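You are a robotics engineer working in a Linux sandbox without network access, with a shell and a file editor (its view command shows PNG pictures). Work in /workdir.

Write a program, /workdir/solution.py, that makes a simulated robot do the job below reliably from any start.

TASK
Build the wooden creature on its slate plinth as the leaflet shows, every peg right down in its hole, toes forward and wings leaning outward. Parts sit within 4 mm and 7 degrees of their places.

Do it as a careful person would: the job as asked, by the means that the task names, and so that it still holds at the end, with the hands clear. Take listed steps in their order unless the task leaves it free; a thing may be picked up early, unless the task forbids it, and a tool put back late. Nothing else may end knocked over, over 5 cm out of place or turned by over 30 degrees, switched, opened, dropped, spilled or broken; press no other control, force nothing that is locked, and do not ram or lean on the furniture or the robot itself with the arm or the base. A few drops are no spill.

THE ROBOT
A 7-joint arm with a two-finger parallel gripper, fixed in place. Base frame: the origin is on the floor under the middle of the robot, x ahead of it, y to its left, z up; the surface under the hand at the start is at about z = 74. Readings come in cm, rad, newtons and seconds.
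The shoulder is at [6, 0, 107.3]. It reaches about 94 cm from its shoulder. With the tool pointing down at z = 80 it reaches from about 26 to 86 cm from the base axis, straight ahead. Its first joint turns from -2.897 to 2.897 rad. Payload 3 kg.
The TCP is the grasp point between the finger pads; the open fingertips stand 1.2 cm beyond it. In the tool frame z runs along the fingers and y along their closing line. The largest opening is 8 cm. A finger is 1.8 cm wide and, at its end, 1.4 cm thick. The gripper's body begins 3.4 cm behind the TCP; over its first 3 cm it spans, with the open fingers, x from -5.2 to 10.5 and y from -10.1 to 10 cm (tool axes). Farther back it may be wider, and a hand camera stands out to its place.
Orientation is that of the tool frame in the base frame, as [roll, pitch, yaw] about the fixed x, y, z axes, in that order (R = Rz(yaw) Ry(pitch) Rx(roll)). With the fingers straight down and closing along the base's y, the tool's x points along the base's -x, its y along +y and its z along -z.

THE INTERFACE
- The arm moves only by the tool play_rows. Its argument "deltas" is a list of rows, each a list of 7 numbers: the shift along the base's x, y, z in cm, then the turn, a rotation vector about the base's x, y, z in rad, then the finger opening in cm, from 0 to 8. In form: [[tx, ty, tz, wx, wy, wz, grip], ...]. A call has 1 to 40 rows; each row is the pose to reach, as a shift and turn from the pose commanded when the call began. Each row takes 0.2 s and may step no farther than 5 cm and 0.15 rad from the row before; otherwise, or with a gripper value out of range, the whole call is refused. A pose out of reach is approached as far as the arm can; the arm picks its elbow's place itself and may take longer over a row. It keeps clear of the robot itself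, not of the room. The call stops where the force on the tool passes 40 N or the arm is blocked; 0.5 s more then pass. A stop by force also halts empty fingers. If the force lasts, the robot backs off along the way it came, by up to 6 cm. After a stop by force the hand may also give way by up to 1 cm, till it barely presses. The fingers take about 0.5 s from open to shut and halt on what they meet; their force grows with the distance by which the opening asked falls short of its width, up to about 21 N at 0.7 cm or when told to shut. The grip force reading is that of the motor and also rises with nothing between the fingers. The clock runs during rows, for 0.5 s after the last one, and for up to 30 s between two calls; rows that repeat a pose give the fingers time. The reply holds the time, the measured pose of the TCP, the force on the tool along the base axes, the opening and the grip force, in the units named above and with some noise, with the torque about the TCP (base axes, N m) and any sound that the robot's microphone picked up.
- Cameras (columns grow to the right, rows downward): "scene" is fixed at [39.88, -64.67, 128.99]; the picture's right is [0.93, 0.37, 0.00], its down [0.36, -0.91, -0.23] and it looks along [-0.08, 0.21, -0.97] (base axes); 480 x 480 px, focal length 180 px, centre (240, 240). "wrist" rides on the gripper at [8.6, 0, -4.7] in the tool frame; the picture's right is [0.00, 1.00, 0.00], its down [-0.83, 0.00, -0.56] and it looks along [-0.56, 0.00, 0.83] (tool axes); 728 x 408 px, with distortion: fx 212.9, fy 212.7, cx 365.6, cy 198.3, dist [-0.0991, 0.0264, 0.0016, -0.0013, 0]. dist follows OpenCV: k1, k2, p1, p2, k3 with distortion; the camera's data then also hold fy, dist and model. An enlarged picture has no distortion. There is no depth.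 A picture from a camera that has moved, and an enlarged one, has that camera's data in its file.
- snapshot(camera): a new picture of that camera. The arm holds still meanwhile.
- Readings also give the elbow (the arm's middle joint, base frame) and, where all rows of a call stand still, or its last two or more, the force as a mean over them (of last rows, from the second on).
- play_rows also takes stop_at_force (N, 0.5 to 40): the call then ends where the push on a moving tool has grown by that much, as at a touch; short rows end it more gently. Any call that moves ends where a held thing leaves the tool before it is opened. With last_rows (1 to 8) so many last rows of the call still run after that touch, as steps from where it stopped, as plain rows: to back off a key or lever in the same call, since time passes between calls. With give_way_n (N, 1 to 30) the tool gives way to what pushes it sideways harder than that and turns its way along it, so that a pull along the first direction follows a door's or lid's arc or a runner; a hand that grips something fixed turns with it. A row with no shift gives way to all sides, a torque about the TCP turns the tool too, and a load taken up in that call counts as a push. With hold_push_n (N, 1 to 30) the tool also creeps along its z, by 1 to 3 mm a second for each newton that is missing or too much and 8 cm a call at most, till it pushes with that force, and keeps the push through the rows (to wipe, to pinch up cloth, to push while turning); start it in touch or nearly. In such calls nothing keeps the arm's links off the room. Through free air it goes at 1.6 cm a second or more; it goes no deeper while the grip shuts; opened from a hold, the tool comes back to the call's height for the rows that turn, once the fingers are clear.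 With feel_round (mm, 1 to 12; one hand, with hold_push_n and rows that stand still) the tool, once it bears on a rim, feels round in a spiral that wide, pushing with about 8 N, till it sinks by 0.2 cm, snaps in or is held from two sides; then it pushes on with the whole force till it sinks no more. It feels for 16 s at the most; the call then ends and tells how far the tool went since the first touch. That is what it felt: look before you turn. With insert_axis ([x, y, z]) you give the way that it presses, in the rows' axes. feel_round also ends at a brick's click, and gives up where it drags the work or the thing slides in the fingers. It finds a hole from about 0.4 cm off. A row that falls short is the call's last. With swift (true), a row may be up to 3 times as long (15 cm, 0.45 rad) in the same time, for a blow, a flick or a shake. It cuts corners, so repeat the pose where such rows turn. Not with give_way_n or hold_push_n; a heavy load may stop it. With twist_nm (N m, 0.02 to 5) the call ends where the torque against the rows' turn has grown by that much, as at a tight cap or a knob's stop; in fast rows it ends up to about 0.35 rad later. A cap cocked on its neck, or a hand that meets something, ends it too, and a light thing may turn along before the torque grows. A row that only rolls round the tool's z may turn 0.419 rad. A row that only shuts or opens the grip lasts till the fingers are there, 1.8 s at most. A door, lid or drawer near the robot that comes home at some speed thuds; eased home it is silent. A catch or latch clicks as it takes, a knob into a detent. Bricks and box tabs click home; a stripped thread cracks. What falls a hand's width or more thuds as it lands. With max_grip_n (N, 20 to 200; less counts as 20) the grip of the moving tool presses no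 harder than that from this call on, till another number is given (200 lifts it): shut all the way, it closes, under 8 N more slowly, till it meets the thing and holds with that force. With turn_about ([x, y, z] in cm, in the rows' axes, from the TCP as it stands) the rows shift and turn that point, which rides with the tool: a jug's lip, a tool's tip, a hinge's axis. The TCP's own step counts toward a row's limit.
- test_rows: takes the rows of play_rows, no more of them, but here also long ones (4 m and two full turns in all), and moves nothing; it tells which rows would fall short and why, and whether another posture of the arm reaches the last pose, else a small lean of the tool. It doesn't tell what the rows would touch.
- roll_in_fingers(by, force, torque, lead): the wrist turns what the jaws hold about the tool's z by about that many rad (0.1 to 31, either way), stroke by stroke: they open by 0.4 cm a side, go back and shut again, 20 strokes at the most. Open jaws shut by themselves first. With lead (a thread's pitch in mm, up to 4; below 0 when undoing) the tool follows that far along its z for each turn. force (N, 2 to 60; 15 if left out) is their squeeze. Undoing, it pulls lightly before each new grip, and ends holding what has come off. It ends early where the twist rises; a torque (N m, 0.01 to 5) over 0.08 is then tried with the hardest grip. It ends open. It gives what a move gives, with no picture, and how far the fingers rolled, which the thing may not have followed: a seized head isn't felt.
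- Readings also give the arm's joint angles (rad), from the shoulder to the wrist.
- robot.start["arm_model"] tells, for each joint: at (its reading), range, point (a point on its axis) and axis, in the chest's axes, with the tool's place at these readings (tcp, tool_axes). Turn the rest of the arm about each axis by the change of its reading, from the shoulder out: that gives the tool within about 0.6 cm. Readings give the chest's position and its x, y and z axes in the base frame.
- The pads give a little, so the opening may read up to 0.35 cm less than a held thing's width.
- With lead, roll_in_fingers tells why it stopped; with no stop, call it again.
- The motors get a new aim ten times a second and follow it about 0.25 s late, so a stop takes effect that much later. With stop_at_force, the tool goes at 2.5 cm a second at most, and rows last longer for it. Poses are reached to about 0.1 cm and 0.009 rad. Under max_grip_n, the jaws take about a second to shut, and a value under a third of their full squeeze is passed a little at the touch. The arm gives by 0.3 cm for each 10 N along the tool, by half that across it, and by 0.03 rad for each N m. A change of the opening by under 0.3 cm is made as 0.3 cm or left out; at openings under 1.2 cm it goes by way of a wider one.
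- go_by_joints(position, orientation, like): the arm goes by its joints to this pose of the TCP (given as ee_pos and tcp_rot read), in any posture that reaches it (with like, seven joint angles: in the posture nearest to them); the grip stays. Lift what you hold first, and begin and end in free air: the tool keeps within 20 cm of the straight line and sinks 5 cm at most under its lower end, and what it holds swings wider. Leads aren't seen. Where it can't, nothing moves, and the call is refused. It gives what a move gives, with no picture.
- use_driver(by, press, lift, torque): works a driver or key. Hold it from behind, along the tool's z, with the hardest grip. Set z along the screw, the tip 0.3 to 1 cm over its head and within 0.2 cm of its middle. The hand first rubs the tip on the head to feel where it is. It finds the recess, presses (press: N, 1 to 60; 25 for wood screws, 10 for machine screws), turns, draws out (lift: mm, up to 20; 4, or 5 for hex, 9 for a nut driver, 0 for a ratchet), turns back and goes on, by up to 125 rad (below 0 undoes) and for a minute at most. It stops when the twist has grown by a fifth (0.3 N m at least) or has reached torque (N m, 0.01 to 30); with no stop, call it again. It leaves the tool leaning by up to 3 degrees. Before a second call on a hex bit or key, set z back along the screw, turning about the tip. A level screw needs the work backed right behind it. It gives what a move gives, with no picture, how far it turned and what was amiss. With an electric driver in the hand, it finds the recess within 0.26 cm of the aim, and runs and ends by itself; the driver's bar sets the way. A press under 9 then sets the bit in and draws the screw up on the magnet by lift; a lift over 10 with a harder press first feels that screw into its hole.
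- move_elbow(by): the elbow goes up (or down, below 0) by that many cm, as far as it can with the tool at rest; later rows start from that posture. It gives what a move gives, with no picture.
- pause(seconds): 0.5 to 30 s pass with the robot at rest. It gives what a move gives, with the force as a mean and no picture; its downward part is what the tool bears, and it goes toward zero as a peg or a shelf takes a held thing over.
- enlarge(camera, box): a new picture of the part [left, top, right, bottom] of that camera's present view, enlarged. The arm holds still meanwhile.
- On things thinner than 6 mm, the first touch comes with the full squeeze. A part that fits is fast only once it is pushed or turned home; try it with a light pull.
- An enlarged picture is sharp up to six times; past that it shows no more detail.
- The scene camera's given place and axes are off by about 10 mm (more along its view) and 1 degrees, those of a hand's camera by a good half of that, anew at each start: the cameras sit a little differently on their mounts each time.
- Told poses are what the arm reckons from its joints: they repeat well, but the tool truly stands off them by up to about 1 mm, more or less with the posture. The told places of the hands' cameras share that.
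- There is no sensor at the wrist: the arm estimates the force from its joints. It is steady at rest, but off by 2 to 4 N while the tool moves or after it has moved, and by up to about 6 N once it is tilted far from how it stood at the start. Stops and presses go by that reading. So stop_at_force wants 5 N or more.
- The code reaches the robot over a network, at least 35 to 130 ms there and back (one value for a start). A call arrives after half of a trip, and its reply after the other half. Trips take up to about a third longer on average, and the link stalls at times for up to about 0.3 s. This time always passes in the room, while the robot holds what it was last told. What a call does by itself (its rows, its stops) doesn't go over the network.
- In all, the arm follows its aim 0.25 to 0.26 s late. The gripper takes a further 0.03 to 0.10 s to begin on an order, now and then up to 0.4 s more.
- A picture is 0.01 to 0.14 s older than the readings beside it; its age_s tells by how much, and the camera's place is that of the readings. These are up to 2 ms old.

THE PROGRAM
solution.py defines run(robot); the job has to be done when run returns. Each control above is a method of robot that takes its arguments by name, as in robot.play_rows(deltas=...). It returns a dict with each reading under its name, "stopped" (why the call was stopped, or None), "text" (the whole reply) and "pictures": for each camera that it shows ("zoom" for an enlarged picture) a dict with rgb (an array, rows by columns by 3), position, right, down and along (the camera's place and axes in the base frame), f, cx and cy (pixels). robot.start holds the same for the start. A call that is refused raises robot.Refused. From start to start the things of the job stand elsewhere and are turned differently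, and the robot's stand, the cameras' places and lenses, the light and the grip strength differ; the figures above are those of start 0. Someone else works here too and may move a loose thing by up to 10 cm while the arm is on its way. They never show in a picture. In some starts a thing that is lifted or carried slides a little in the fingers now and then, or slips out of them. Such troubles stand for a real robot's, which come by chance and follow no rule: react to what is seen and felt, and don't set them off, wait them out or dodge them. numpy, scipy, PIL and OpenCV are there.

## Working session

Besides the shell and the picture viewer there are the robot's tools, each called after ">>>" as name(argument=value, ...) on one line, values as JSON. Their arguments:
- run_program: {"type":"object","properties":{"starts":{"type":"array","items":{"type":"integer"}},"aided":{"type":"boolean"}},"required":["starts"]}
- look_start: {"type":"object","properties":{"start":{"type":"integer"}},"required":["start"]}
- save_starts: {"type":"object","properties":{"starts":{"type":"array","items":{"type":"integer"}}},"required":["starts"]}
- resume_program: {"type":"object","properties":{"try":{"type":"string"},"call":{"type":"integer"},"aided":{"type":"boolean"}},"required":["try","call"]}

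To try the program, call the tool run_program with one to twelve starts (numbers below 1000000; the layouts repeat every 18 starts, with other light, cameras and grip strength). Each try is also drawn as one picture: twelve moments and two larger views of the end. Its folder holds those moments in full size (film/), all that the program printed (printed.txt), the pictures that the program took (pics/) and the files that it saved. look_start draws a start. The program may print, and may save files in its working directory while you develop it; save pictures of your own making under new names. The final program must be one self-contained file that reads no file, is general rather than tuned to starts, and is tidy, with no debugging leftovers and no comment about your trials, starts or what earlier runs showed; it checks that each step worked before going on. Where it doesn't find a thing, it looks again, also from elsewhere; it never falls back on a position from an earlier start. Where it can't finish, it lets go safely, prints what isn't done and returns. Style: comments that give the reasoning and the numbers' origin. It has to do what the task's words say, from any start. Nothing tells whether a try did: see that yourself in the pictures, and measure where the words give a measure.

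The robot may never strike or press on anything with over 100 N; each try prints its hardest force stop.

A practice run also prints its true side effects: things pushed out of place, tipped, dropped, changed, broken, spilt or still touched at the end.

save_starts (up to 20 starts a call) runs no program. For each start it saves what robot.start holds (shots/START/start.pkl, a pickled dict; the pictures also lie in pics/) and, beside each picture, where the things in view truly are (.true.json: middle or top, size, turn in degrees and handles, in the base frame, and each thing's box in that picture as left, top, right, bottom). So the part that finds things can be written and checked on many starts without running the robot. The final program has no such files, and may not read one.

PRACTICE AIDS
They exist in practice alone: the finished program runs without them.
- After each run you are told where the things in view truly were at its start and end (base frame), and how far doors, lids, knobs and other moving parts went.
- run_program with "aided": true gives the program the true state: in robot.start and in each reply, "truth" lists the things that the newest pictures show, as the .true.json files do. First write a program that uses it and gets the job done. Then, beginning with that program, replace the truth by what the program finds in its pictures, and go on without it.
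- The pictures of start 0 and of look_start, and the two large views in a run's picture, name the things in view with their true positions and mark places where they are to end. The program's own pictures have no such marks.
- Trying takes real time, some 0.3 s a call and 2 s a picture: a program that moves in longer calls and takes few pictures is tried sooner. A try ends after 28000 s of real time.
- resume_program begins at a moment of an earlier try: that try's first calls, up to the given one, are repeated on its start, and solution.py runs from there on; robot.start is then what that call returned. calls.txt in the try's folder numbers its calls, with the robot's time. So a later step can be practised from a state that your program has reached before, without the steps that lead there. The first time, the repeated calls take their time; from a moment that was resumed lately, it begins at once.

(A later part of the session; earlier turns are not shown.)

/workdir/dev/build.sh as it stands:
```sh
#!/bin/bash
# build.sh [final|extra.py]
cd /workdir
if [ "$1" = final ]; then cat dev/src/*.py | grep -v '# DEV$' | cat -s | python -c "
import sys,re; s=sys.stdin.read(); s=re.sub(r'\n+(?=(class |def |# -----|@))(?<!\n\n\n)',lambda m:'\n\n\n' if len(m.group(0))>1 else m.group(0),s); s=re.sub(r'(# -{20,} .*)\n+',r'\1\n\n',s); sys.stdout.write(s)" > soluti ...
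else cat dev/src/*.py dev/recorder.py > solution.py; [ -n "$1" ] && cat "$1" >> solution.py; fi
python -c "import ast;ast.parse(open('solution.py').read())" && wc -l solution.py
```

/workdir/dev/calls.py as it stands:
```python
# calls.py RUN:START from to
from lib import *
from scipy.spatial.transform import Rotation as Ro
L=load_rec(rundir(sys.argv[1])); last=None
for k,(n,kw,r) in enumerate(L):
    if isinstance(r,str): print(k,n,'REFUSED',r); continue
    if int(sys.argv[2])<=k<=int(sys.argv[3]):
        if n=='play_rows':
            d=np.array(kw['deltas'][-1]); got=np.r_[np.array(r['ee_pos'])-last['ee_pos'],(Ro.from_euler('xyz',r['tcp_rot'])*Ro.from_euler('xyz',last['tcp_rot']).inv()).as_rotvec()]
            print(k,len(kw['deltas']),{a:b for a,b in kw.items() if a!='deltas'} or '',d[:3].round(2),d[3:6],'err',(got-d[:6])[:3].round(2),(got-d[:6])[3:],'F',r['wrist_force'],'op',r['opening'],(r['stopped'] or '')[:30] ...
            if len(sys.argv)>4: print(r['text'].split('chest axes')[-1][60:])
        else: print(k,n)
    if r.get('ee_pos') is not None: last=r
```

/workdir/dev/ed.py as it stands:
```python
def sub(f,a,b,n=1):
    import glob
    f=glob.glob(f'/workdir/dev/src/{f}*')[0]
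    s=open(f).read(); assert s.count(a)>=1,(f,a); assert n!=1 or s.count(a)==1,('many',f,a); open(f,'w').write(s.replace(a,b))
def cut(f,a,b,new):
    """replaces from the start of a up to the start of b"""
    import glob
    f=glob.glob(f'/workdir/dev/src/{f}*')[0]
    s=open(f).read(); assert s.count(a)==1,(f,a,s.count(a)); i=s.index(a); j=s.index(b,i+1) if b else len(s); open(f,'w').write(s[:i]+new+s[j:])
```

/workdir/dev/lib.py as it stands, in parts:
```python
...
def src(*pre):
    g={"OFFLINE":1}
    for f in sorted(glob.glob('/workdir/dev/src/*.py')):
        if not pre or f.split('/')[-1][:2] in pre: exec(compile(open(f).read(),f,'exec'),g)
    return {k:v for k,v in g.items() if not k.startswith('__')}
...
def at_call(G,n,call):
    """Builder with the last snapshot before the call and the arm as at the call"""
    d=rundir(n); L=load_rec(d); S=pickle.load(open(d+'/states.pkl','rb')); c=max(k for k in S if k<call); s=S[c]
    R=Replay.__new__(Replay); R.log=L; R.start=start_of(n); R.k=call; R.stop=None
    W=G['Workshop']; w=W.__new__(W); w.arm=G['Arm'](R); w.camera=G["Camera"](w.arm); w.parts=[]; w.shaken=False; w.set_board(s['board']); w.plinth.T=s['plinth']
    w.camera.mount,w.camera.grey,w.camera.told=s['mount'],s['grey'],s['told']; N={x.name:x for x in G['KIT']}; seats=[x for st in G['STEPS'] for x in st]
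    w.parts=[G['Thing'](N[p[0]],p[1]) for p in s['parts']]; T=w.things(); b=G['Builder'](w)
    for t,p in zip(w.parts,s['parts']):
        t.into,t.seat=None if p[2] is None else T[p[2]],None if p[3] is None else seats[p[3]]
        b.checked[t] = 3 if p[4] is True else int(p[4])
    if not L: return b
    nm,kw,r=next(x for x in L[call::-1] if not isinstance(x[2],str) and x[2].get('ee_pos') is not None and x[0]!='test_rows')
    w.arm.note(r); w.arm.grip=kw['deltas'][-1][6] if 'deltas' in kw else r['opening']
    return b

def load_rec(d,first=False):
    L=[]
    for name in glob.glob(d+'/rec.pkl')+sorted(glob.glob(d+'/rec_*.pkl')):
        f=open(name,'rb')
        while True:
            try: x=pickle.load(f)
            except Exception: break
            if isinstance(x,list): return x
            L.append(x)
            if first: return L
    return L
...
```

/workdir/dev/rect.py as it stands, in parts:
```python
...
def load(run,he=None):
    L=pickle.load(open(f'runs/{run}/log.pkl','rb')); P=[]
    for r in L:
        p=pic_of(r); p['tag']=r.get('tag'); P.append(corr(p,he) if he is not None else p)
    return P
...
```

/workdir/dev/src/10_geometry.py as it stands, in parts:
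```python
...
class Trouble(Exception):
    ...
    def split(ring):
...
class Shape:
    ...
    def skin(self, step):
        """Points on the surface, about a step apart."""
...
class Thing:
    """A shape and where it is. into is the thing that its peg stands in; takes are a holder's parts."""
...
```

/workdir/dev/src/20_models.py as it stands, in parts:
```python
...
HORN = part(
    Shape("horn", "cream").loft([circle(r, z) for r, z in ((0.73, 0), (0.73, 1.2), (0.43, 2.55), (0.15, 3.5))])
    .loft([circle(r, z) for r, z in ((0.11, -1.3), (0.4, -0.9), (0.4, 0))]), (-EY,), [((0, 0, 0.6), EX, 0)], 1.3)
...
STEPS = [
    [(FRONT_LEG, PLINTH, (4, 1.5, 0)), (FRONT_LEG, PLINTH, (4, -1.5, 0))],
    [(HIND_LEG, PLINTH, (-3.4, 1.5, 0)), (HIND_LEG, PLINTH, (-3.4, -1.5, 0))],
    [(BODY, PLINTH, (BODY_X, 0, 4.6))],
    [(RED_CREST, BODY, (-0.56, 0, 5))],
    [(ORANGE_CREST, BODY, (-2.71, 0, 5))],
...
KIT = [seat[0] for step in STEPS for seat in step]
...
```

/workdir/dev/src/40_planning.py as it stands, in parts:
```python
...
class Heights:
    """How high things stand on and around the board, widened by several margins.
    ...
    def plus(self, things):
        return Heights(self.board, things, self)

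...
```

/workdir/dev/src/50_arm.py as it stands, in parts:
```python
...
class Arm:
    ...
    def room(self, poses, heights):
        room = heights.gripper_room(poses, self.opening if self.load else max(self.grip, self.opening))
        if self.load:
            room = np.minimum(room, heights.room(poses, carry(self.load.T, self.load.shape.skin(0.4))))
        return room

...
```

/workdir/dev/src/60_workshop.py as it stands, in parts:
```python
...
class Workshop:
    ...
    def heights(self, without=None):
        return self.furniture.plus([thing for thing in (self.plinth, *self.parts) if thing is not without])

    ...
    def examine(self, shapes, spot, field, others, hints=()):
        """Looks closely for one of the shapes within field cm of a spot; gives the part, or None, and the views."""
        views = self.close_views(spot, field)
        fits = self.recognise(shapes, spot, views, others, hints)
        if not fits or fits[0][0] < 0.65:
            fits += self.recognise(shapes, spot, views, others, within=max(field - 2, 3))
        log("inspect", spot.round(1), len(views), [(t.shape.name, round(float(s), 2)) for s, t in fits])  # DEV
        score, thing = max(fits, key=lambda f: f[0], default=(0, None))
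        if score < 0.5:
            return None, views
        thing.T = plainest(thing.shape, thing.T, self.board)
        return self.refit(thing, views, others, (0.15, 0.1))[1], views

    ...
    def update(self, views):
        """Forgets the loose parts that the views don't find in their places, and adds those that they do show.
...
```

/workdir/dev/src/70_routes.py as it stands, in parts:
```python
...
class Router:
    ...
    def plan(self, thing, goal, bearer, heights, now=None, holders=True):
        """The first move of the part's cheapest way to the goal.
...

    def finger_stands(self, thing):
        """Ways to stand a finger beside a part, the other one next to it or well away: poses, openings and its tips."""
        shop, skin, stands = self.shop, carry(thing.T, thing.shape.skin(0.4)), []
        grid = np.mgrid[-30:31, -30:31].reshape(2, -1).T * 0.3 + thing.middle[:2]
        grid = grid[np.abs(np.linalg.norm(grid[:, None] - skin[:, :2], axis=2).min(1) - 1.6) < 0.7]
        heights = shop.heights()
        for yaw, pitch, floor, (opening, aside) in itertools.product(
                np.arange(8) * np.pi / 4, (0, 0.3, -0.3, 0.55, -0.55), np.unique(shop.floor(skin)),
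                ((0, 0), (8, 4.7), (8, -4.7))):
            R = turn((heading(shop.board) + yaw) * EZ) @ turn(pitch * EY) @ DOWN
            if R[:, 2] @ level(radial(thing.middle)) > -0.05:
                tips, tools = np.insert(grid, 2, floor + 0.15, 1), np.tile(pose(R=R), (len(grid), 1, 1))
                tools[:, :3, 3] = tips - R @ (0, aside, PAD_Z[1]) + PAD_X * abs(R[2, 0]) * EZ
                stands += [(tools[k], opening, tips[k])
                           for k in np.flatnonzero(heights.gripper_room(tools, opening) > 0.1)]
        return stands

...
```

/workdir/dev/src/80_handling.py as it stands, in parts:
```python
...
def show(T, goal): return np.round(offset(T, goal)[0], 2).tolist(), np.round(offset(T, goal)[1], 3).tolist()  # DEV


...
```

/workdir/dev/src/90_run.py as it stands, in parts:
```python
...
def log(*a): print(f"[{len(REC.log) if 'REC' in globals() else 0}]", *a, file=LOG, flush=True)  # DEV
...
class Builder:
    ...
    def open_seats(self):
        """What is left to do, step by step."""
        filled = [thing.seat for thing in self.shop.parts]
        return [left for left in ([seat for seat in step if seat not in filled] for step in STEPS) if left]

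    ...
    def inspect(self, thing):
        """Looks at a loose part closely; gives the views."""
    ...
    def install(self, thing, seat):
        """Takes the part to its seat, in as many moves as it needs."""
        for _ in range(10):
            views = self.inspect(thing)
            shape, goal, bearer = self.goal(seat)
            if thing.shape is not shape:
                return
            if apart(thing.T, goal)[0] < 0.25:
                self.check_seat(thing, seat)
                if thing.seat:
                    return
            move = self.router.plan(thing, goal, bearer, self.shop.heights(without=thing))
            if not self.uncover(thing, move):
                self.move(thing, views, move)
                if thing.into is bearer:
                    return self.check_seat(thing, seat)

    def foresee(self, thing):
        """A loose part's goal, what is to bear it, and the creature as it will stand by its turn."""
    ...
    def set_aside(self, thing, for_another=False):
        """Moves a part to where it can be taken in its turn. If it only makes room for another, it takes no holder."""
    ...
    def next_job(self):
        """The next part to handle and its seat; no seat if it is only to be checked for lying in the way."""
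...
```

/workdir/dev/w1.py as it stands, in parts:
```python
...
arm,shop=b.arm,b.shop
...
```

View /workdir/dev/t.png

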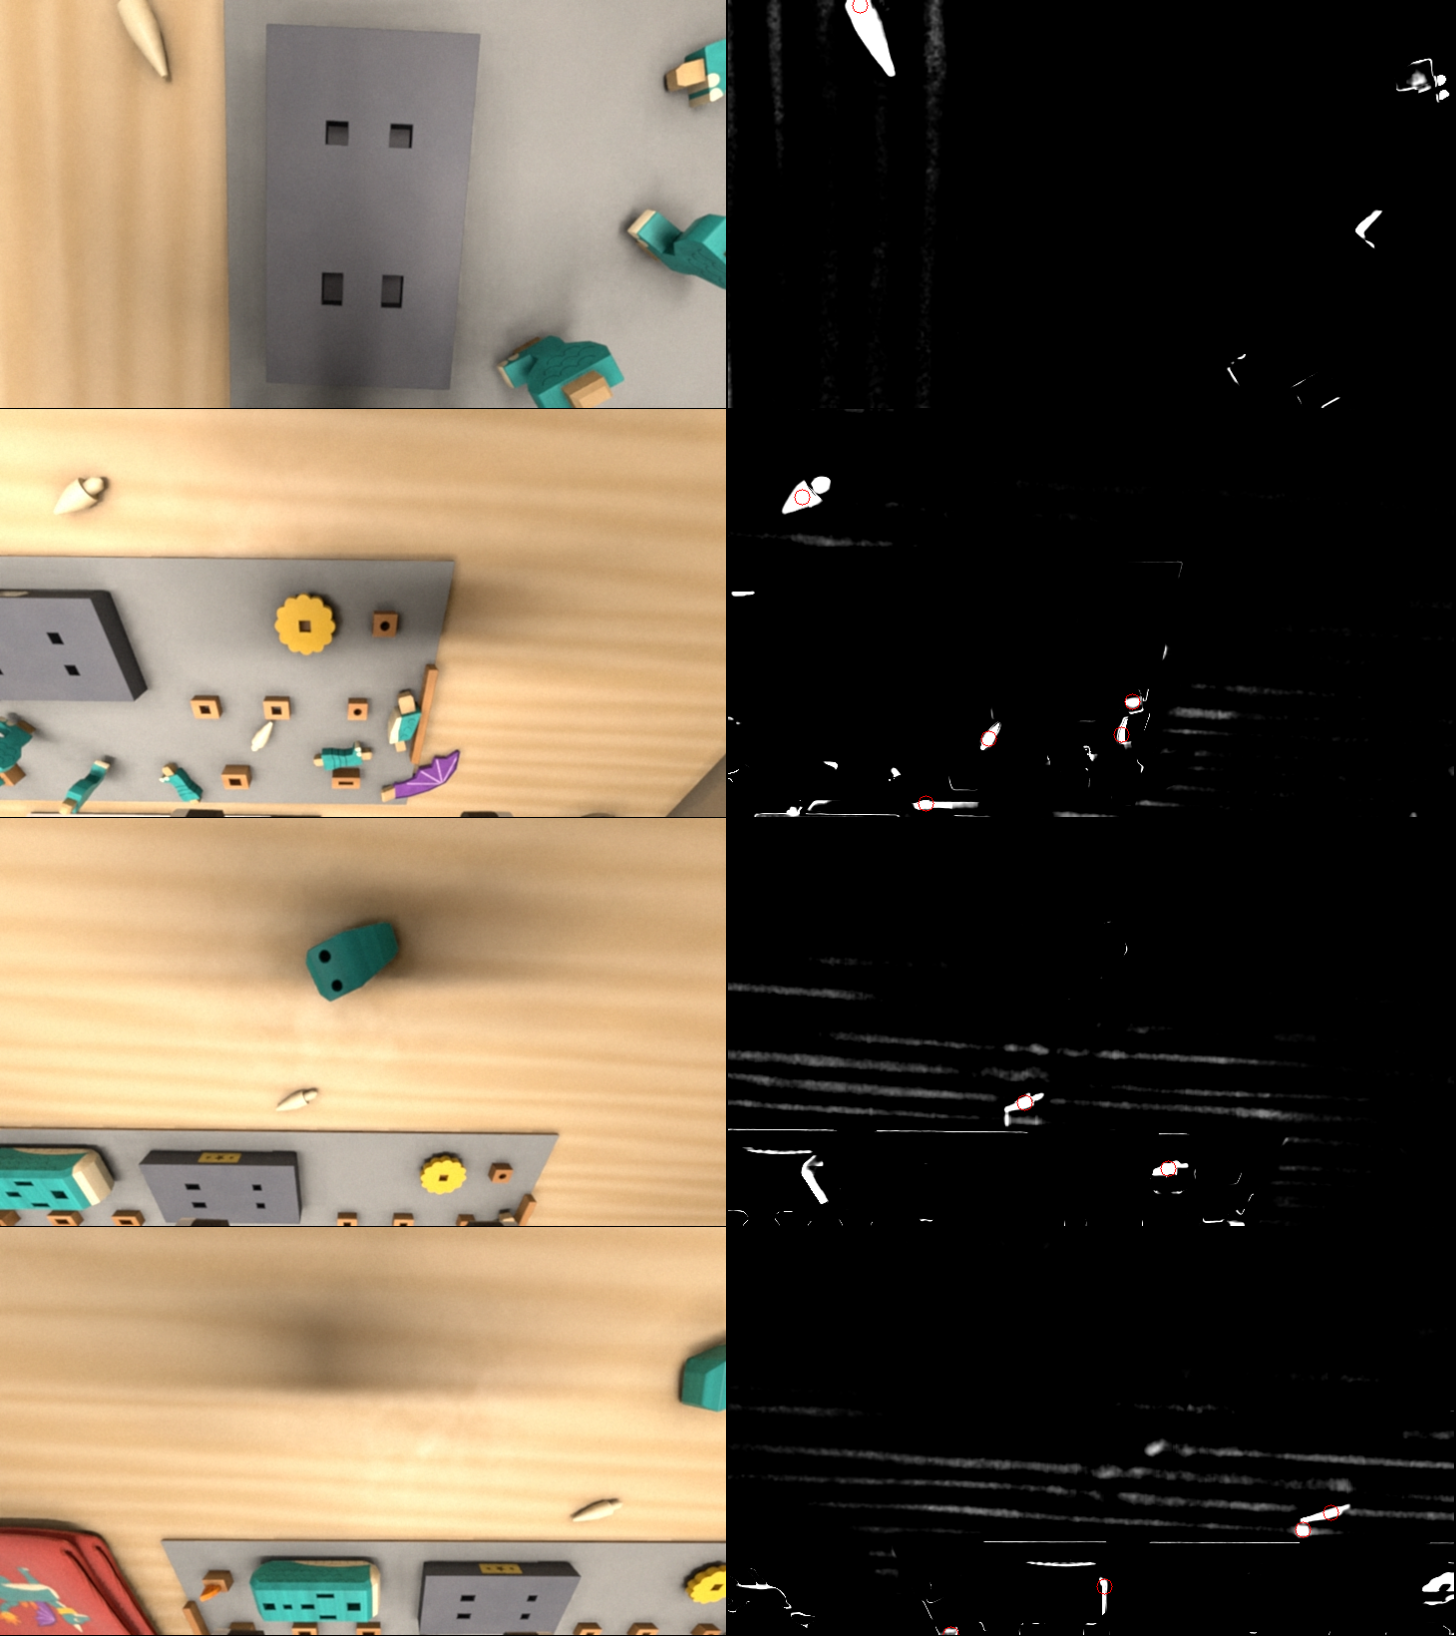

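```bash
cd /workdir/dev && export OMP_NUM_THREADS=1; for a in 233:430 218:361 302:377 304:399 305:889 305:940 306:486; do s=${a%:*}; c=${a#*:}; echo "== $a"; python calls.py 50:$s $((c-1)) $((c+0)); done; python calls.py 50:305 889 892 v | cut -c1-400
```

```text
== 233:430
429 2  [0. 0. 0.] [0. 0. 0.] err [-0.01  0.   -0.01] [0. 0. 0.] F [1.5, 0.6, -0.6] op 1.89 
430 9 {'stop_at_force': 12} [-0.03 -0.02  2.6 ] [0. 0. 0.] err [ 0.01 -0.04  0.03] [0. 0. 0.] F [0.8, 0.3, -1.1] op 1.89 
== 218:361
360 2  [0. 0. 0.] [0. 0. 0.] err [ 0.   -0.02  0.  ] [0.    0.    0.008] F [0.0, 0.4, 0.4] op 1.87 
361 9 {'stop_at_force': 12} [-0.03 -0.01  2.6 ] [0. 0. 0.] err [-0.08  0.02 -0.07] [0. 0. 0.] F [-0.5, 0.5, -1.1] op 1.87 
== 302:377
376 2  [0. 0. 0.] [0. 0. 0.] err [ 0.   -0.02  0.01] [0. 0. 0.] F [0.2, -1.2, -1.1] op 1.89 
377 9 {'stop_at_force': 12} [-0.06 -0.01  2.6 ] [0. 0. 0.] err [0.01 0.03 0.01] [0. 0. 0.] F [1.0, 0.7, -2.6] op 1.89 
== 304:399
398 2  [0. 0. 0.] [0. 0. 0.] err [ 0.01 -0.11  0.02] [-0.008 -0.005 -0.   ] F [0.2, 2.2, 1.6] op 1.88 
399 9 {'stop_at_force': 12} [-0.02  0.    2.6 ] [0. 0. 0.] err [-0.04  0.01  0.06] [0. 0. 0.] F [0.1, 0.5, 0.1] op 1.88 
== 305:889
888 2  [0. 0. 0.] [0. 0. 0.] err [ 0.01  0.01 -0.05] [ 0.001  0.    -0.   ] F [0.6, 1.5, 1.0] op 1.88 
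889 9 {'stop_at_force': 12} [-0.02 -0.02  2.6 ] [0. 0. 0.] err [ 0.07  0.01 -1.76] [-0.002 -0.002 -0.001] F [-5.3, 2.6, 8.8] op 1.88 stopped in row 4: the force on
== 305:940
939 2  [0. 0. 0.] [0. 0. 0.] err [ 0.    0.01 -0.01] [0.    0.002 0.   ] F [0.5, 1.3, 0.0] op 1.88 
940 9 {'stop_at_force': 12} [-0.03 -0.02  2.6 ] [0. 0. 0.] err [-0.06  0.02  0.03] [0. 0. 0.] F [0.0, 1.1, 0.9] op 1.88 
== 306:486
485 2  [0. 0. 0.] [0. 0. 0.] err [0.02 0.   0.08] [-0.001  0.001  0.   ] F [0.0, 0.6, -0.4] op 1.88 
486 9 {'stop_at_force': 12} [-0.03 -0.02  2.6 ] [-0. -0. -0.] err [ 0.04 -0.02 -0.08] [ 0.001 -0.001 -0.   ] F [0.3, 0.5, -1.7] op 1.86 
889 9 {'stop_at_force': 12} [-0.02 -0.02  2.6 ] [0. 0. 0.] err [ 0.07  0.01 -1.76] [-0.002 -0.002 -0.001] F [-5.3, 2.6, 8.8] op 1.88 stopped in row 4: the force on
, 1.0]]
stopped in row 4: the force on the tool changed by as much as was asked; the commanded pose now lies on the row's line, as far along as the tool got
890 3 {'stop_at_force': 25} [-0.05  0.01 -0.84] [0.002 0.002 0.001] err [ 0.07 -0.08  0.68] [-0.004 -0.    -0.003] F [-8.7, 4.6, 23.9] op 1.89 
, 1.0]]
891 2  [0. 0. 0.] [0. 0. 0.] err [ 0.02  0.03 -0.14] [ 0.001 -0.002 -0.001] F [-1.6, 2.1, 1.4] op 3.67 

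892 8 {'stop_at_force': 10} [ 0.35 -0.48  2.94] [-0. -0. -0.] err [-0.17  0.05 -1.09] [-0.     0.002  0.001] F [-0.8, 2.1, -0.8] op 3.67 
```

```bash
cd /workdir/dev && cat src/50_arm.py | sed -n 1,150p
```

```text
# ---------------------------------------------------------------------------- moving the arm

DOWN = np.diag([-1.0, 1.0, -1.0])       # fingers down; the wrist camera is on the robot's side and looks outward


def radial(point):
    return np.arctan2(point[1], point[0] - Kinematics.SHOULDER[0])


def glide(A, B, extra=0):
    """The straight way between two poses, as a function of its share; extra adds full turns of the wrist."""
    swing = turn_onto(A[:3, 2], B[:3, 2])
    roll = turn_vector(A[:3, :3].T @ swing.T @ B[:3, :3])[2]
    roll -= 2 * np.pi * np.sign(roll) * extra
    swing = turn_vector(swing)

    def way(t):
        return pose(A[:3, 3] + t * (B[:3, 3] - A[:3, 3]), turn(t * swing) @ A[:3, :3] @ turn(t * roll * EZ))
    way.length, way.angle = apart(A, B)[0], np.hypot(np.linalg.norm(swing), roll)
    return way


def chain(poses):
    return [glide(A, B) for A, B in zip(poses, poses[1:])]


def stepped(ways, length, angle, eased=False):
    """Poses along the ways, no farther apart than length and angle."""
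    poses = []
    for way in ways:
        n = int(np.ceil(max(way.length / length, way.angle / angle) * (1.25 if eased else 1)))
        t = np.arange(1, n + 1) / max(n, 1)
        poses += map(way, t - np.sin(2 * np.pi * t) / (8 * np.pi) if eased else t)
        poses += [way(1)] * (eased and n > 0)       # the arm lags, so it would cut the corner without this
    return poses


class Arm:
    def __init__(self, robot):
        self.robot, self.kinematics = robot, Kinematics(robot.start)
        self.grip = min(robot.start["opening"], 8)
        self.load = None        # what is held: a Thing whose pose is in the tool frame
        self.note(robot.start)

    def note(self, reply):
        self.T = pose(reply["ee_pos"], Rotation.from_euler("xyz", reply["tcp_rot"]).as_matrix())
        self.q, self.force = np.array(reply["joint angles"]), np.array(reply["wrist_force"])
        self.opening, self.stopped = reply["opening"], reply["stopped"]

    def rows(self, poses):
        """Rows count from the measured pose, so that each call makes up for what the last fell short by."""
        return [[*map(float, P[:3, 3] - self.T[:3, 3]), *map(float, turn_vector(P[:3, :3] @ self.T[:3, :3].T)),
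                 float(self.grip)] for P in poses]

    def play(self, poses, **options):
        """Goes through the poses; tells whether it got to the end without a stop."""
        while poses:
            count = next((k for k, P in enumerate(poses) if k == 40 or apart(P, self.T)[1] > 2.8), len(poses))
            self.note(self.robot.play_rows(deltas=self.rows(poses[:count]), **options))
            if self.stopped or apart(self.T, poses[count - 1])[0] > 1:
                return False
            poses = poses[count:]
        return True

    def move(self, T, step=2.0, **options):
        return self.play(stepped([glide(self.T, T)], step, 0.1) or [T], **options)

    def settle(self, T, point=(0, 0, 0)):
        """Brings a point of the tool to where T puts it. The joints stick within about 0.5 mm of their aim."""
        force = self.force
        for _ in range(4):
            miss = carry(T, point) - carry(self.T, point)
            if np.linalg.norm(self.force - force) > 5:      # something is in the way
                return
            if apart(self.T, T)[1] > 0.012:
                self.move(T)
            elif np.linalg.norm(miss) > 0.04:
                self.move(shifted(self.T, 0.75 * miss))

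        self.grip = np.clip(opening, 0, 8)
        self.play([self.T] * 2)

    def room(self, poses, heights):
        room = heights.gripper_room(poses, self.opening if self.load else max(self.grip, self.opening))
        if self.load:
            room = np.minimum(room, heights.room(poses, carry(self.load.T, self.load.shape.skin(0.4))))
        return room

    def follow(self, q, ways):
        """The postures that the arm will pass through on the ways; None if it gets stuck."""
        postures = [q]
        for P in stepped(ways, 4, 0.25):
            (q,), (there,) = self.kinematics.solve(P[None], q[None], 6)
            if not there:
                return None
            postures.append(q)
        return np.array(postures)

    def passable(self, ways, heights):
        postures = self.follow(self.q, ways)
        return postures is not None and np.isfinite(self.kinematics.strain(postures, heights).max())

    def plan_way(self, goal, heights, then, extra):
        """Up, across and down, no higher than needed. Gives a cost, the three ways, and whether to raise the elbow."""
        start, kinematics = self.T, self.kinematics
        ends = np.clip(self.room([start, goal], heights).min(), 0.5, 1.5)
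        hanging = np.vstack([HAND.corners, FINGER.corners]
                            + [carry(load.T, load.shape.corners) for load in [self.load] if load])
        onward = chain([goal, *then])
        for rise in (0, 2, 4, 6, 8, 10, 13, 16, 19, 22, 26, 30):
            z = min(start[2, 3], goal[2, 3]) + rise
            corners = [shifted(T, EZ * max(0, z - T[2, 3])) for T in (start, goal)]
            ways = [glide(start, corners[0]), glide(*corners, extra), glide(corners[1], goal)]
            # A long way leads above all loose parts (7 cm), for one may have been moved since it was seen.
            if ways[1].length > 15 and min(carry(T, hanging)[:, 2].min() for T in corners) < MAT + 7.5:
                continue
            if self.room([corners[0]] + stepped(ways[1:2], 1.5, 0.1), heights).min() < (1.5 if rise else ends):
                continue
            up = self.follow(self.q, ways[:1])
            across = None if up is None or ways[1].angle > 5.8 else self.follow(up[-1], ways[1:2])
            if across is None:
                return None
            if not np.isfinite(kinematics.strain(across, heights).max()):
                continue
            # The elbow drifts aside as the arm moves about. Raised, it is where the planning takes it to be.
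            (raised,), (fine,) = kinematics.solve(corners[1][None], across[-1:], 16, elbow_up=True)
            options = []
            for q, effort in [(across[-1], 0.3 * abs(raised[2] - across[-1, 2])), (raised, 0.06)][:1 + fine]:
                down = self.follow(q, ways[2:] + onward)
                if down is not None:
                    strains = kinematics.strain(np.vstack([(q + across[-1]) / 2, down]), heights)
                    cost = (strains.max() + strains[-1]) / 2 + effort + 0.2 * ways[1].angle
                    options.append((cost, ways, q is raised))
            return min(options, key=lambda option: option[0], default=None)
        return None

    def in_reach(self, poses):
        """The robot's own verdict."""
        poses = poses[::-1][::len(poses) // 38 + 1][::-1]
        return not poses or "fall short" not in self.robot.test_rows(deltas=self.rows(poses))["text"]

    def run_along(self, ways, onward=()):
        if not self.in_reach(stepped([*ways, *onward], 8, 0.4)):
            return False
        if not self.play(stepped(ways, 3.0 if self.load else 4.5, 0.14, eased=True)):
            raise Trouble(f"the arm was stopped on its way ({self.stopped})")
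        return True

    def go_by_rows(self, goal, heights, then=()):
```

```bash
cd /workdir/dev && export OMP_NUM_THREADS=1; cat > /tmp/e3.py <<'EOF'
from ed import *
sub('60','''        if score < 0.5:
            return None, views
''','''        if score < (0.4 if shapes == [HORN] else 0.5):      # on the bare table, a horn's edges are faint
            return None, views
''')
sub('70','''    def finger_stands(self, thing):
''','''    def on_seat_of(self, thing, goal):
        """Another loose part that lies where this one is to go, as it may after a fall."""
        return next((other for other in self.shop.parts if other is not thing and not other.seat
                     and not Heights(self.shop.board, [other]).room([goal], thing.shape.skin(0.4))[0]), None)

    def finger_stands(self, thing):
''')
sub('90','''        for _ in range(10):
            views = self.inspect(thing)
''','''        for _ in range(10):
            fallen = self.router.on_seat_of(thing, self.goal(seat)[1])
            if fallen:
                log("on the seat of", thing.shape.name, "is", fallen.shape.name)  # DEV
                self.set_aside(fallen)
                continue
            views = self.inspect(thing)
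''')
EOF
PYTHONPATH=. python /tmp/e3.py; cat > g11.py <<'EOF'
from lib import *
import time
G=src(); globals().update(G)
b=at_call(G,'50:305',330); shop=b.shop
thing,seat=b.next_job(); t0=time.time()
o=b.router.on_seat_of(thing,b.goal(seat)[1]); print(thing.middle,seat[2],o and o.middle,time.time()-t0)
(goal,bearer,standing),now=b.foresee(o),shop.heights(without=o)
m=b.router.plan(o,goal,bearer,now.plus(standing),now,True); print(m.dev,m.risk)
# false alarms over recorded states
for d in sorted(glob.glob('/workdir/runs/0[345]*')):
    n=d.split('/')[-1].replace('_start',':')
    if int(n[:3])<37 or int(n[:3]) in (47,48,49) or not glob.glob(d+'/rec_*.pkl'): continue
    S=pickle.load(open(d+'/states.pkl','rb')); N={x.name:x for x in KIT}; seats=[x for st in STEPS for x in st]
    for c,s in S.items():
        shop.board=s['board']; shop.plinth.T=s['plinth']; shop.parts=[Thing(N[p[0]],p[1]) for p in s['parts']]
        for t,p in zip(shop.parts,s['parts']): t.seat=None if p[3] is None else seats[p[3]]
        for seat in (b.open_seats() or [[]])[0]:
            shape,goal,_=b.goal(seat); near=[t for t in shop.parts if t.seat or np.linalg.norm(t.middle-goal[:3,3])<16]; allp=shop.parts; shop.parts=near
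            o=b.router.on_seat_of(Thing(shape,goal),goal); shop.parts=allp
            if o: print(n,c,shape.name,'<-',o.shape.name,show(o.T,goal),flush=True)
EOF
python g11.py
```

```text
[69.373 -2.841 78.095] (-3.4, 1.5, 0) [55.118  3.806 77.924] 0.10317254066467285
8.9 p-1 w4.2 g0.9 t0/1 c0.1/0.2 table 1.015203890347021
046:233 617 body <- body ([-0.07, -0.31, 0.12], [-0.055, 0.034, 0.002])
050:305 323 hind leg <- hind leg ([0.63, -0.31, 0.75], [-1.57, -0.164, 0.156])
050:305 406 hind leg <- hind leg ([0.63, -0.31, 0.75], [-1.57, -0.164, 0.156])
050:305 488 hind leg <- hind leg ([0.63, -0.31, 0.75], [-1.57, -0.164, 0.156])
050:305 572 hind leg <- hind leg ([0.63, -0.31, 0.75], [-1.57, -0.164, 0.156])
050:305 652 hind leg <- hind leg ([0.63, -0.31, 0.75], [-1.57, -0.164, 0.156])
```

```bash
cd /workdir/dev && export OMP_NUM_THREADS=1; cat resume.py; cat x_lim1.py; python resume.py 50:305:323
```

```text
# resume.py RUN:START:CALL... [extra.py]: builds a solution.py that goes on from the last snapshot at or before each CALL (picked by the robot's time)
from lib import *
import base64,zlib,os
sts=[]; extra=''
for a in sys.argv[1:]:
    if a.endswith('.py'): extra+=open(a).read(); continue
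    n,c=a.rsplit(':',1); d=rundir(n); S=pickle.load(open(d+'/states.pkl','rb')); call=max(k for k in S if k<=int(c))
    t=next(float(l.split()[1]) for l in open(d+'/calls.txt') if l.split()[0]==str(call))
    start=dict(start_of(n)); start['pictures']={k:dict(p,rgb=None) for k,p in start['pictures'].items()}
    sts.append(dict(call=call,t=t,state=S[call],start=start,name=n)); print('resume at call',call,'of',d,'t',t)
open('/tmp/extra.py','w').write(f"\nSTATES = pickle.loads(zlib.decompress(base64.b64decode({base64.b64encode(zlib.compress(pickle.dumps(sts)))!r})))\n"+extra)
os.system('/workdir/dev/build.sh /tmp/extra.py')
LIMIT = 1
2773 solution.py
resume at call 323 of /workdir/runs/050_start305 t 468.2
```

>>> resume_program(try="050_start305", call=323)

```text
start 305: the program ran to its end; ended at 1429 s after 731 calls; force stops 0; side effects: none; picture: runs/051_start305/film.png
truly, at the start (base frame, cm): slim front leg middle [75.1, 0.4, 75.3], turned 85.0 degrees; slim front leg middle [70.3, 36.1, 75.3], turned -86.0 degrees; big hind leg middle [69.3, -2.9, 78.0], turned 49.0 degrees; big hind leg middle [71.5, 10.2, 78.0], turned -10.0 degrees; creature body middle [56.0, -13.5, 77.1], turned -90.0 degrees; creature neck middle [70.4, 40.9, 75.8], turned -69.0 degrees; plumed tail middle [75.0, -8.8, 79.7], turned -90.0 degrees; red crest middle [65.0, -25.1, 77.1], turned -90.0 degrees; left wing middle [72.6, -15.4, 74.9], turned -34.0 degrees; right wing middle [81.4, 44.9, 75.2], turned -61.0 degrees; yellow ruff middle [56.0, 32.5, 75.9], turned -90.0 degrees; creature head middle [38.7, 32.5, 75.7], turned -122.0 degrees; cream horn middle [49.3, 21.3, 74.7], turned -78.0 degrees; cream horn middle [77.7, 28.1, 75.3], turned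 -96.0 degrees; folded red t-shirt middle [60.0, -46.4, 77.1], turned -89.0 degrees; folded red t-shirt middle [61.0, -46.0, 75.0], turned -91.0 degrees
truly, at the end (base frame, cm): slim front leg middle [56.9, 11.2, 79.4], turned -90.0 degrees; slim front leg middle [60.0, 11.1, 79.4], turned -90.0 degrees; big hind leg middle [57.0, 3.6, 79.4], turned -90.0 degrees; creature body middle [58.4, 7.0, 84.3], turned -90.0 degrees; plumed tail middle [58.5, -0.7, 90.0], turned -90.0 degrees; red crest middle [58.4, 6.2, 87.5], turned -90.0 degrees; orange crest middle [58.5, 4.1, 87.0], turned -90.0 degrees; left wing middle [55.6, 6.2, 89.8], turned -90.0 degrees; right wing middle [61.3, 6.3, 89.8], turned -90.0 degrees; yellow ruff middle [58.5, 13.0, 90.4], turned -90.0 degrees; creature head middle [58.5, 14.5, 92.4], turned -90.0 degrees; cream horn middle [57.4, 12.8, 95.3], turned -35.0 degrees; cream horn middle [59.5, 12.8, 95.3], turned -21.0 degrees; slate plinth middle [58.5, 7.0, 75.9], turned -90.0 degrees; model parts board middle [66.0, 7.1, 75.2], turned -90.0 degrees; creature leaflet middle [93.5, 12.0, 87.3], turned -90.0 degrees
resumed 50:305 323 1.2
left []
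wall 1026 cpu 81 MB 314
```

```bash
cd /workdir && grep -E "MOVE|TROUBLE|SEAT|SHOVE|on the seat" runs/051_start305/log.txt | cut -c1-120 | head -12; cd dev && ./build.sh final && python lint.py; awk 'length>120' ../solution.py | head; grep -n -i -E "dev|log\(|trial|start [0-9]|earlier run|open\(" ../solution.py | head; cp ../solution.py final_052.py; head -50 ../solution.py
```

```text
[325] on the seat of hind leg is hind leg
[337] MOVE hind leg 8.9 p-1 w4.2 g0.9 t0/1 c0.1/0.2 table
[364] MOVE hind leg 3.4 p2 w1.4 g0.5 t15/15 c0.2/0.1 plinth
[403] SEAT hind leg 3 0.95 ([0.0, -0.02, 0.02], [0.0, 0.001, 0.003])
[415] MOVE hind leg 5.1 p0 w4.1 g1.0 t45/46 c0.9/0.7 plinth
[451] SEAT hind leg 3 0.94 ([0.0, 0.0, -0.0], [-0.0, -0.001, -0.016])
[462] MOVE body 2.9 p0 w5.6 g0.3 t0/0 c0.1/0.1 plinth
[489] SEAT body 3 0.93 ([-0.01, -0.04, 0.01], [-0.002, 0.001, 0.001])
[503] MOVE red crest 4.1 p1 w2.0 g0.8 t11/11 c0.3/0.5 body
[537] SEAT red crest 3 0.8 ([0.03, -0.02, 0.02], [-0.0, -0.01, -0.008])
[546] MOVE orange crest 3.3 p0 w0.7 g0.5 t1/0 c0.1/0.2 body
[582] SEAT orange crest 3 0.83 ([-0.01, -0.01, -0.0], [0.0, -0.012, -0.007])
2650 solution.py
unused def run
undefined top self
undefined top points
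undefined top layer
undefined top cells
lines 2650 >120 0 >130 0 >140 0 120
466:    r, g, b = np.moveaxis(np.log(np.maximum(rgb, 0) + 10), -1, 0)
467:    return r - g, b - g, (r + g + b) / 3 - np.log(110)
546:                bluer = cv2.morphologyEx(np.log(rgb[..., 2] + 10), cv2.MORPH_TOPHAT, np.ones((size, size)))
643:    best = (score * np.exp(-0.4 * (offsets[4:-4] / span) ** 2) * (1 + 0.1 * np.log(strength + 0.01))).argmax(1)
"""Builds the wooden creature on its slate plinth, in the order of the leaflet.

Every part has a measured model. The wrist camera is calibrated on the plinth, the parts are
found by colour and their models are fitted to the pictures' edges. For each part a grasp is
chosen that is clear of everything both where it lies and where it goes; if there is none, the
part is first stood in its holder on the parts board or laid down anew. Its place in the fingers
is measured before it is set in, and its seat is checked afterwards.

Units: cm, rad, N. Poses are 4 x 4 matrices. A part's own frame has x toward the creature's nose,
y to its left and z up, and its origin is where the part bears on the one below it.
"""
import collections
import contextlib
import functools
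import itertools

import cv2
import numpy as np
from scipy.ndimage import grey_dilation
from scipy.optimize import least_squares
from scipy.spatial import ConvexHull
from scipy.spatial.transform import Rotation

EX, EY, EZ = np.eye(3)


class Trouble(Exception):
    """A step did not work; the caller may try it another way."""


# ---------------------------------------------------------------------------- geometry

def unit(v):
    v = np.asarray(v, float)
    return v / np.maximum(np.linalg.norm(v, axis=-1, keepdims=True), 1e-12)


def turn(vector):
    return cv2.Rodrigues(np.asarray(vector, float))[0]


def turn_vector(R):
    return Rotation.from_matrix(R).as_rotvec()


def turn_onto(a, b):
    """The shortest turn that takes direction a onto direction b."""
    axis = np.cross(a, b)
    if np.linalg.norm(axis) < 1e-9:
        axis = np.cross(a, np.eye(3)[np.argmin(np.abs(a))])
```

>>> run_program(starts=[400,401,402,403,404,405])

```text
start 400: the program ran to its end; ended at 1153 s after 909 calls; force stops 0; side effects: none; picture: runs/052_start400/film.png
truly, at the start (base frame, cm): slim front leg middle [70.9, -1.2, 75.3], turned -178.0 degrees; slim front leg middle [76.7, 10.9, 75.3], turned 24.0 degrees; big hind leg middle [80.7, -22.6, 78.0], turned 83.0 degrees; big hind leg middle [78.1, -0.8, 78.0], turned 79.0 degrees; creature body middle [56.0, -28.5, 77.1], turned -90.0 degrees; creature neck middle [67.4, 26.4, 75.8], turned 68.0 degrees; plumed tail middle [75.0, -23.8, 79.7], turned -90.0 degrees; red crest middle [65.0, -40.1, 77.1], turned -90.0 degrees; orange crest middle [56.0, -40.6, 76.6], turned -90.0 degrees; left wing middle [82.4, -31.6, 74.7], turned 179.0 degrees; right wing middle [80.6, 21.9, 75.1],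 turned -4.0 degrees; yellow ruff middle [56.0, 17.5, 75.9], turned -90.0 degrees; creature head middle [55.0, 9.5, 76.3], turned -169.0 degrees; cream horn middle [51.7, 24.8, 75.3], turned -55.0 degrees; cream horn middle [71.6, 15.9, 75.3], turned -176.0 degrees
truly, at the end (base frame, cm): slim front leg middle [57.0, -3.9, 79.4], turned -90.0 degrees; big hind leg middle [60.0, -11.4, 79.4], turned -90.0 degrees; big hind leg middle [57.0, -11.4, 79.4], turned -90.0 degrees; creature body middle [58.5, -8.0, 84.3], turned -90.0 degrees; creature neck middle [58.5, -3.0, 88.5], turned -90.0 degrees; plumed tail middle [58.5, -15.7, 90.0], turned -90.0 degrees; red crest middle [58.5, -8.8, 87.5], turned -90.0 degrees; orange crest middle [58.5, -10.9, 87.0], turned -90.0 degrees; left wing middle [55.7, -8.7, 89.8], turned -90.0 degrees; right wing middle [61.3, -8.6, 89.8], turned -90.0 degrees; yellow ruff middle [58.5, -2.0, 90.4], turned -90.0 degrees; creature head middle [58.5, -0.6, 92.4], turned -91.0 degrees; cream horn middle [57.5, -2.2, 95.3], turned -63.0 degrees; cream horn middle [59.6, -2.3, 95.3], turned -42.0 degrees; slate plinth middle [58.5, -8.0, 75.9], turned -90.0 degrees; model parts board middle [66.0, -8.0, 75.2], turned -90.0 degrees
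The creature is built.

start 401: the program ran to its end; ended at 1455 s after 1112 calls; force stops 0; side effects: none; picture: runs/052_start401/film.png
truly, at the start (base frame, cm): slim front leg middle [79.6, 17.9, 75.3], turned 69.0 degrees; slim front leg middle [70.2, 26.8, 75.3], turned 64.0 degrees; big hind leg middle [79.1, -4.8, 78.0], turned 104.0 degrees; big hind leg middle [73.1, 2.9, 78.0], turned 67.0 degrees; creature body middle [56.0, -18.6, 77.1], turned -90.0 degrees; creature neck middle [61.9, 33.4, 75.8], turned -143.0 degrees; plumed tail middle [75.0, -13.8, 79.7], turned -90.0 degrees; red crest middle [65.0, -30.1, 77.1], turned -90.0 degrees; left wing middle [81.7, -25.1, 74.6], turned -142.0 degrees; right wing middle [79.0, 26.1, 74.8], turned -94.0 degrees; yellow ruff middle [56.0, 27.5, 75.9], turned -90.0 degrees; creature head middle [47.6, 3.7, 75.9], turned 27.0 degrees; cream horn middle [51.1, 22.9, 75.3], turned -43.0 degrees; cream horn middle [63.9, 19.4, 75.3], turned -99.0 degrees; folded red t-shirt middle [60.0, -51.5, 77.1], turned -89.0 degrees; folded red t-shirt middle [61.0, -51.1, 75.0], turned -91.0 degrees
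truly, at the end (base frame, cm): creature body middle [58.5, 1.9, 84.3], turned -90.0 degrees; creature neck middle [58.5, 6.9, 88.5], turned -90.0 degrees; plumed tail middle [58.4, -5.8, 90.0], turned -90.0 degrees; red crest middle [58.5, 1.1, 87.5], turned -90.0 degrees; orange crest middle [58.4, -0.9, 87.0], turned -90.0 degrees; left wing middle [55.6, 1.2, 89.8], turned -90.0 degrees; right wing middle [61.3, 1.2, 89.8], turned -90.0 degrees; yellow ruff middle [58.5, 7.9, 90.4], turned -90.0 degrees; creature head middle [58.5, 9.4, 92.4], turned -90.0 degrees; cream horn middle [57.4, 7.7, 95.3], turned -49.0 degrees; cream horn middle [59.5, 7.7, 95.3], turned -23.0 degrees; slate plinth middle [58.5, 2.0, 75.9], turned -90.0 degrees; model parts board middle [66.0, 2.0, 75.2], turned -90.0 degrees; creature leaflet middle [93.5, 7.0, 87.3], turned -90.0 degrees
Setback: the arm was stopped on its way (stopped in row 18: the held thing left the tool; the commanded pose is now the measured one)
The creature is built.

start 402: the program ran to its end; ended at 1066 s after 871 calls; force stops 0; side effects: none; picture: runs/052_start402/film.png
truly, at the start (base frame, cm): slim front leg middle [78.4, -1.2, 75.3], turned 56.0 degrees; slim front leg middle [65.3, 18.7, 75.3], turned 91.0 degrees; big hind leg middle [67.9, -14.2, 78.0], turned -177.0 degrees; big hind leg middle [72.4, -27.0, 78.0], turned -39.0 degrees; creature body middle [56.0, -18.5, 77.1], turned -90.0 degrees; creature neck middle [71.7, 22.9, 75.8], turned -146.0 degrees; plumed tail middle [75.0, -13.8, 79.7], turned -90.0 degrees; red crest middle [65.0, -30.1, 77.1], turned -90.0 degrees; left wing middle [82.1, -24.9, 74.6], turned -103.0 degrees; right wing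 middle [77.8, 39.3, 75.1], turned -172.0 degrees; yellow ruff middle [56.0, 27.5, 75.9], turned -90.0 degrees; creature head middle [58.2, 18.9, 76.3], turned 34.0 degrees; cream horn middle [55.8, 41.5, 74.7], turned -176.0 degrees; cream horn middle [69.1, 35.3, 75.3], turned -114.0 degrees
truly, at the end (base frame, cm): slim front leg middle [57.0, 6.1, 79.4], turned -90.0 degrees; big hind leg middle [57.0, -1.5, 79.4], turned -90.0 degrees; creature body middle [58.5, 1.9, 84.3], turned -90.0 degrees; creature neck middle [58.5, 7.0, 88.5], turned -90.0 degrees; plumed tail middle [58.5, -5.7, 90.0], turned -90.0 degrees; red crest middle [58.5, 1.2, 87.5], turned -90.0 degrees; orange crest middle [58.5, -0.9, 87.0], turned -90.0 degrees; left wing middle [55.7, 1.3, 89.8], turned -90.0 degrees; right wing middle [61.3, 1.3, 89.8], turned -90.0 degrees; yellow ruff middle [58.5, 7.9, 90.4], turned -90.0 degrees; creature head middle [58.5, 9.4, 92.4], turned -90.0 degrees; cream horn middle [57.5, 7.7, 95.3], turned 133.0 degrees; cream horn middle [59.6, 7.7, 95.3], turned -37.0 degrees; slate plinth middle [58.5, 2.0, 75.9], turned -90.0 degrees; model parts board middle [66.0, 2.0, 75.2], turned -90.0 degrees
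The creature is built.

start 403: the program ran to its end; ended at 1642 s after 1251 calls; force stops 0; side effects: none; picture: runs/052_start403/film.png
truly, at the start (base frame, cm): slim front leg middle [75.9, -10.3, 75.3], turned -74.0 degrees; slim front leg middle [70.7, 27.4, 75.3], turned 85.0 degrees; big hind leg middle [68.8, -25.7, 78.0], turned 88.0 degrees; big hind leg middle [70.7, -2.7, 78.0], turned -100.0 degrees; creature body middle [56.0, -28.5, 77.1], turned -90.0 degrees; creature neck middle [79.0, 10.4, 75.8], turned 5.0 degrees; plumed tail middle [75.0, -23.8, 79.7], turned -90.0 degrees; red crest middle [65.0, -40.1, 77.1], turned -90.0 degrees; orange crest middle [56.0, -40.5, 76.6], turned -90.0 degrees; left wing middle [69.9, -32.4, 74.9], turned 9.0 degrees; right wing middle [68.3, 12.5, 74.9], turned -126.0 degrees; yellow ruff middle [56.0, 17.5, 75.9], turned -90.0 degrees; creature head middle [45.6, 22.2, 75.7], turned 9.0 degrees; cream horn middle [45.7, 29.9, 74.7], turned 96.0 degrees; slate plinth middle [58.5, -8.0, 75.9], turned -90.0 degrees; model parts board middle [66.0, -8.0, 75.2], turned -90.0 degrees
truly, at the end (base frame, cm): big hind leg middle [56.9, -11.4, 79.4], turned -90.0 degrees; creature body middle [58.4, -8.0, 84.3], turned -90.0 degrees; plumed tail middle [58.4, -15.7, 90.0], turned -90.0 degrees; red crest middle [58.4, -8.7, 87.5], turned -90.0 degrees; orange crest middle [58.4, -10.8, 87.0], turned -90.0 degrees; left wing middle [55.6, -8.6, 89.8], turned -90.0 degrees; right wing middle [61.2, -8.7, 89.8], turned -90.0 degrees; yellow ruff middle [58.4, -2.1, 90.4], turned -90.0 degrees; creature head middle [58.4, -0.6, 92.4], turned -90.0 degrees; cream horn middle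 [59.4, -2.3, 95.3], turned 164.0 degrees; cream horn middle [57.3, -2.4, 95.3], turned 37.0 degrees; slate plinth middle [58.5, -8.0, 75.9], turned -90.0 degrees; model parts board middle [65.9, -8.0, 75.2], turned -90.0 degrees; creature leaflet middle [93.1, -3.0, 87.3], turned -91.0 degrees
Setback: the orange crest did not come up freely
Setback: the arm was stopped on its way (stopped in row 7: the held thing left the tool; the commanded pose is now the measured one)
Setback: the arm was stopped on its way (stopped in row 19: the held thing left the tool; the commanded pose is now the measured one)
Setback: the arm was stopped on its way (stopped in row 5: the held thing left the tool; the commanded pose is now the measured one)
The creature is built.

start 404: the program ran to its end; ended at 1779 s after 1274 calls; force stops 0; side effects: none; picture: runs/052_start404/film.png
truly, at the start (base frame, cm): slim front leg middle [73.2, 38.3, 75.3], turned 78.0 degrees; slim front leg middle [69.6, 58.9, 75.3], turned 135.0 degrees; big hind leg middle [66.3, 27.8, 78.0], turned 97.0 degrees; big hind leg middle [70.4, 10.4, 78.0], turned -72.0 degrees; creature body middle [56.0, 6.5, 77.1], turned -90.0 degrees; creature neck middle [78.3, 48.9, 75.8], turned -93.0 degrees; plumed tail middle [75.0, 11.2, 79.7], turned -90.0 degrees; red crest middle [65.0, -5.1, 77.1], turned -90.0 degrees; orange crest middle [56.0, -5.5, 76.6], turned -90.0 degrees; left wing middle [80.5, 8.8, 74.7], turned -46.0 degrees; right wing middle [65.9, 50.9, 76.2], turned -30.0 degrees; yellow ruff middle [56.0, 52.5, 75.9], turned -90.0 degrees; creature head middle [58.7, 40.9, 76.3], turned -38.0 degrees; cream horn middle [42.8, 58.1, 74.7], turned 116.0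 degrees; cream horn middle [79.6, 44.0, 75.3], turned 18.0 degrees; slate plinth middle [58.5, 27.0, 75.9], turned -90.0 degrees
truly, at the end (base frame, cm): creature body middle [58.5, 27.0, 84.3], turned -91.0 degrees; creature neck middle [58.5, 32.0, 88.5], turned -90.0 degrees; plumed tail middle [58.4, 19.3, 90.0], turned -91.0 degrees; red crest middle [58.5, 26.3, 87.5], turned -90.0 degrees; orange crest middle [58.5, 24.2, 87.0], turned -90.0 degrees; left wing middle [55.7, 26.4, 89.8], turned -91.0 degrees; right wing middle [61.3, 26.3, 89.8], turned -91.0 degrees; yellow ruff middle [58.6, 33.0, 90.4], turned -89.0 degrees; creature head middle [58.5, 34.4, 92.4], turned -89.0 degrees; cream horn middle [59.6, 32.7, 95.3], turned 56.0 degrees; cream horn middle [57.5, 32.7, 95.3], turned 44.0 degrees; slate plinth middle [58.5, 27.0, 75.9], turned -90.0 degrees; model parts board middle [66.0, 27.0, 75.2], turned -90.0 degrees; creature leaflet middle [93.5, 32.0, 87.3], turned -90.0 degrees
Setback: the front leg is not where it was
Setback: the arm was stopped on its way (stopped in row 9: the held thing left the tool; the commanded pose is now the measured one)
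The creature is built.

start 405: the program ran to its end; ended at 1292 s after 974 calls; force stops 0; side effects: none; picture: runs/052_start405/film.png
truly, at the start (base frame, cm): slim front leg middle [68.7, 11.1, 75.3], turned 72.0 degrees; slim front leg middle [67.5, 22.0, 75.3], turned 116.0 degrees; big hind leg middle [76.5, 4.9, 78.0], turned 96.0 degrees; big hind leg middle [69.8, -18.4, 78.0], turned 97.0 degrees; creature body middle [56.0, -18.6, 77.1], turned -90.0 degrees; creature neck middle [80.2, 18.2, 75.8], turned -5.0 degrees; plumed tail middle [75.0, -13.8, 79.7], turned -90.0 degrees; red crest middle [65.0, -30.1, 77.1], turned -90.0 degrees; orange crest middle [56.0, -30.6, 76.6], turned -90.0 degrees; left wing middle [74.6, -28.0, 76.5], turned -66.0 degrees; right wing middle [70.4, 29.2, 75.9], turned 116.0 degrees; yellow ruff middle [56.0, 27.5, 75.9], turned -90.0 degrees; creature head middle [41.4, 25.2, 75.7], turned -15.0 degrees; cream horn middle [56.7, 16.2, 75.3], turned 14.0 degrees; cream horn middle [65.4, 37.0, 75.3], turned -103.0 degrees; slate plinth middle [58.5, 2.0, 75.9], turned -90.0 degrees
truly, at the end (base frame, cm): slim front leg middle [57.0, 6.1, 79.4], turned -90.0 degrees; big hind leg middle [57.0, -1.4, 79.4], turned -90.0 degrees; creature body middle [58.5, 2.0, 84.3], turned -90.0 degrees; creature neck middle [58.5, 7.0, 88.5], turned -90.0 degrees; plumed tail middle [58.5, -5.7, 90.0], turned -90.0 degrees; red crest middle [58.5, 1.2, 87.5], turned -90.0 degrees; orange crest middle [58.5, -0.8, 87.0], turned -90.0 degrees; left wing middle [55.7, 1.3, 89.8], turned -90.0 degrees; right wing middle [61.3, 1.4, 89.8], turned -90.0 degrees; yellow ruff middle [58.5, 7.9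, 90.4], turned -90.0 degrees; creature head middle [58.5, 9.4, 92.4], turned -90.0 degrees; cream horn middle [57.5, 7.6, 95.3], turned 48.0 degrees; cream horn middle [59.6, 7.6, 95.3], turned -35.0 degrees; slate plinth middle [58.5, 2.0, 75.9], turned -90.0 degrees; model parts board middle [66.0, 2.0, 75.2], turned -90.0 degrees
Setback: the horn is no longer where it was
The creature is built.
```

```bash
cd /workdir && cmp solution.py dev/final_052.py && echo same; ls runs | tail -8
```

```text
same
050_start306
051_start305
052_start400
052_start401
052_start402
052_start403
052_start404
052_start405
```

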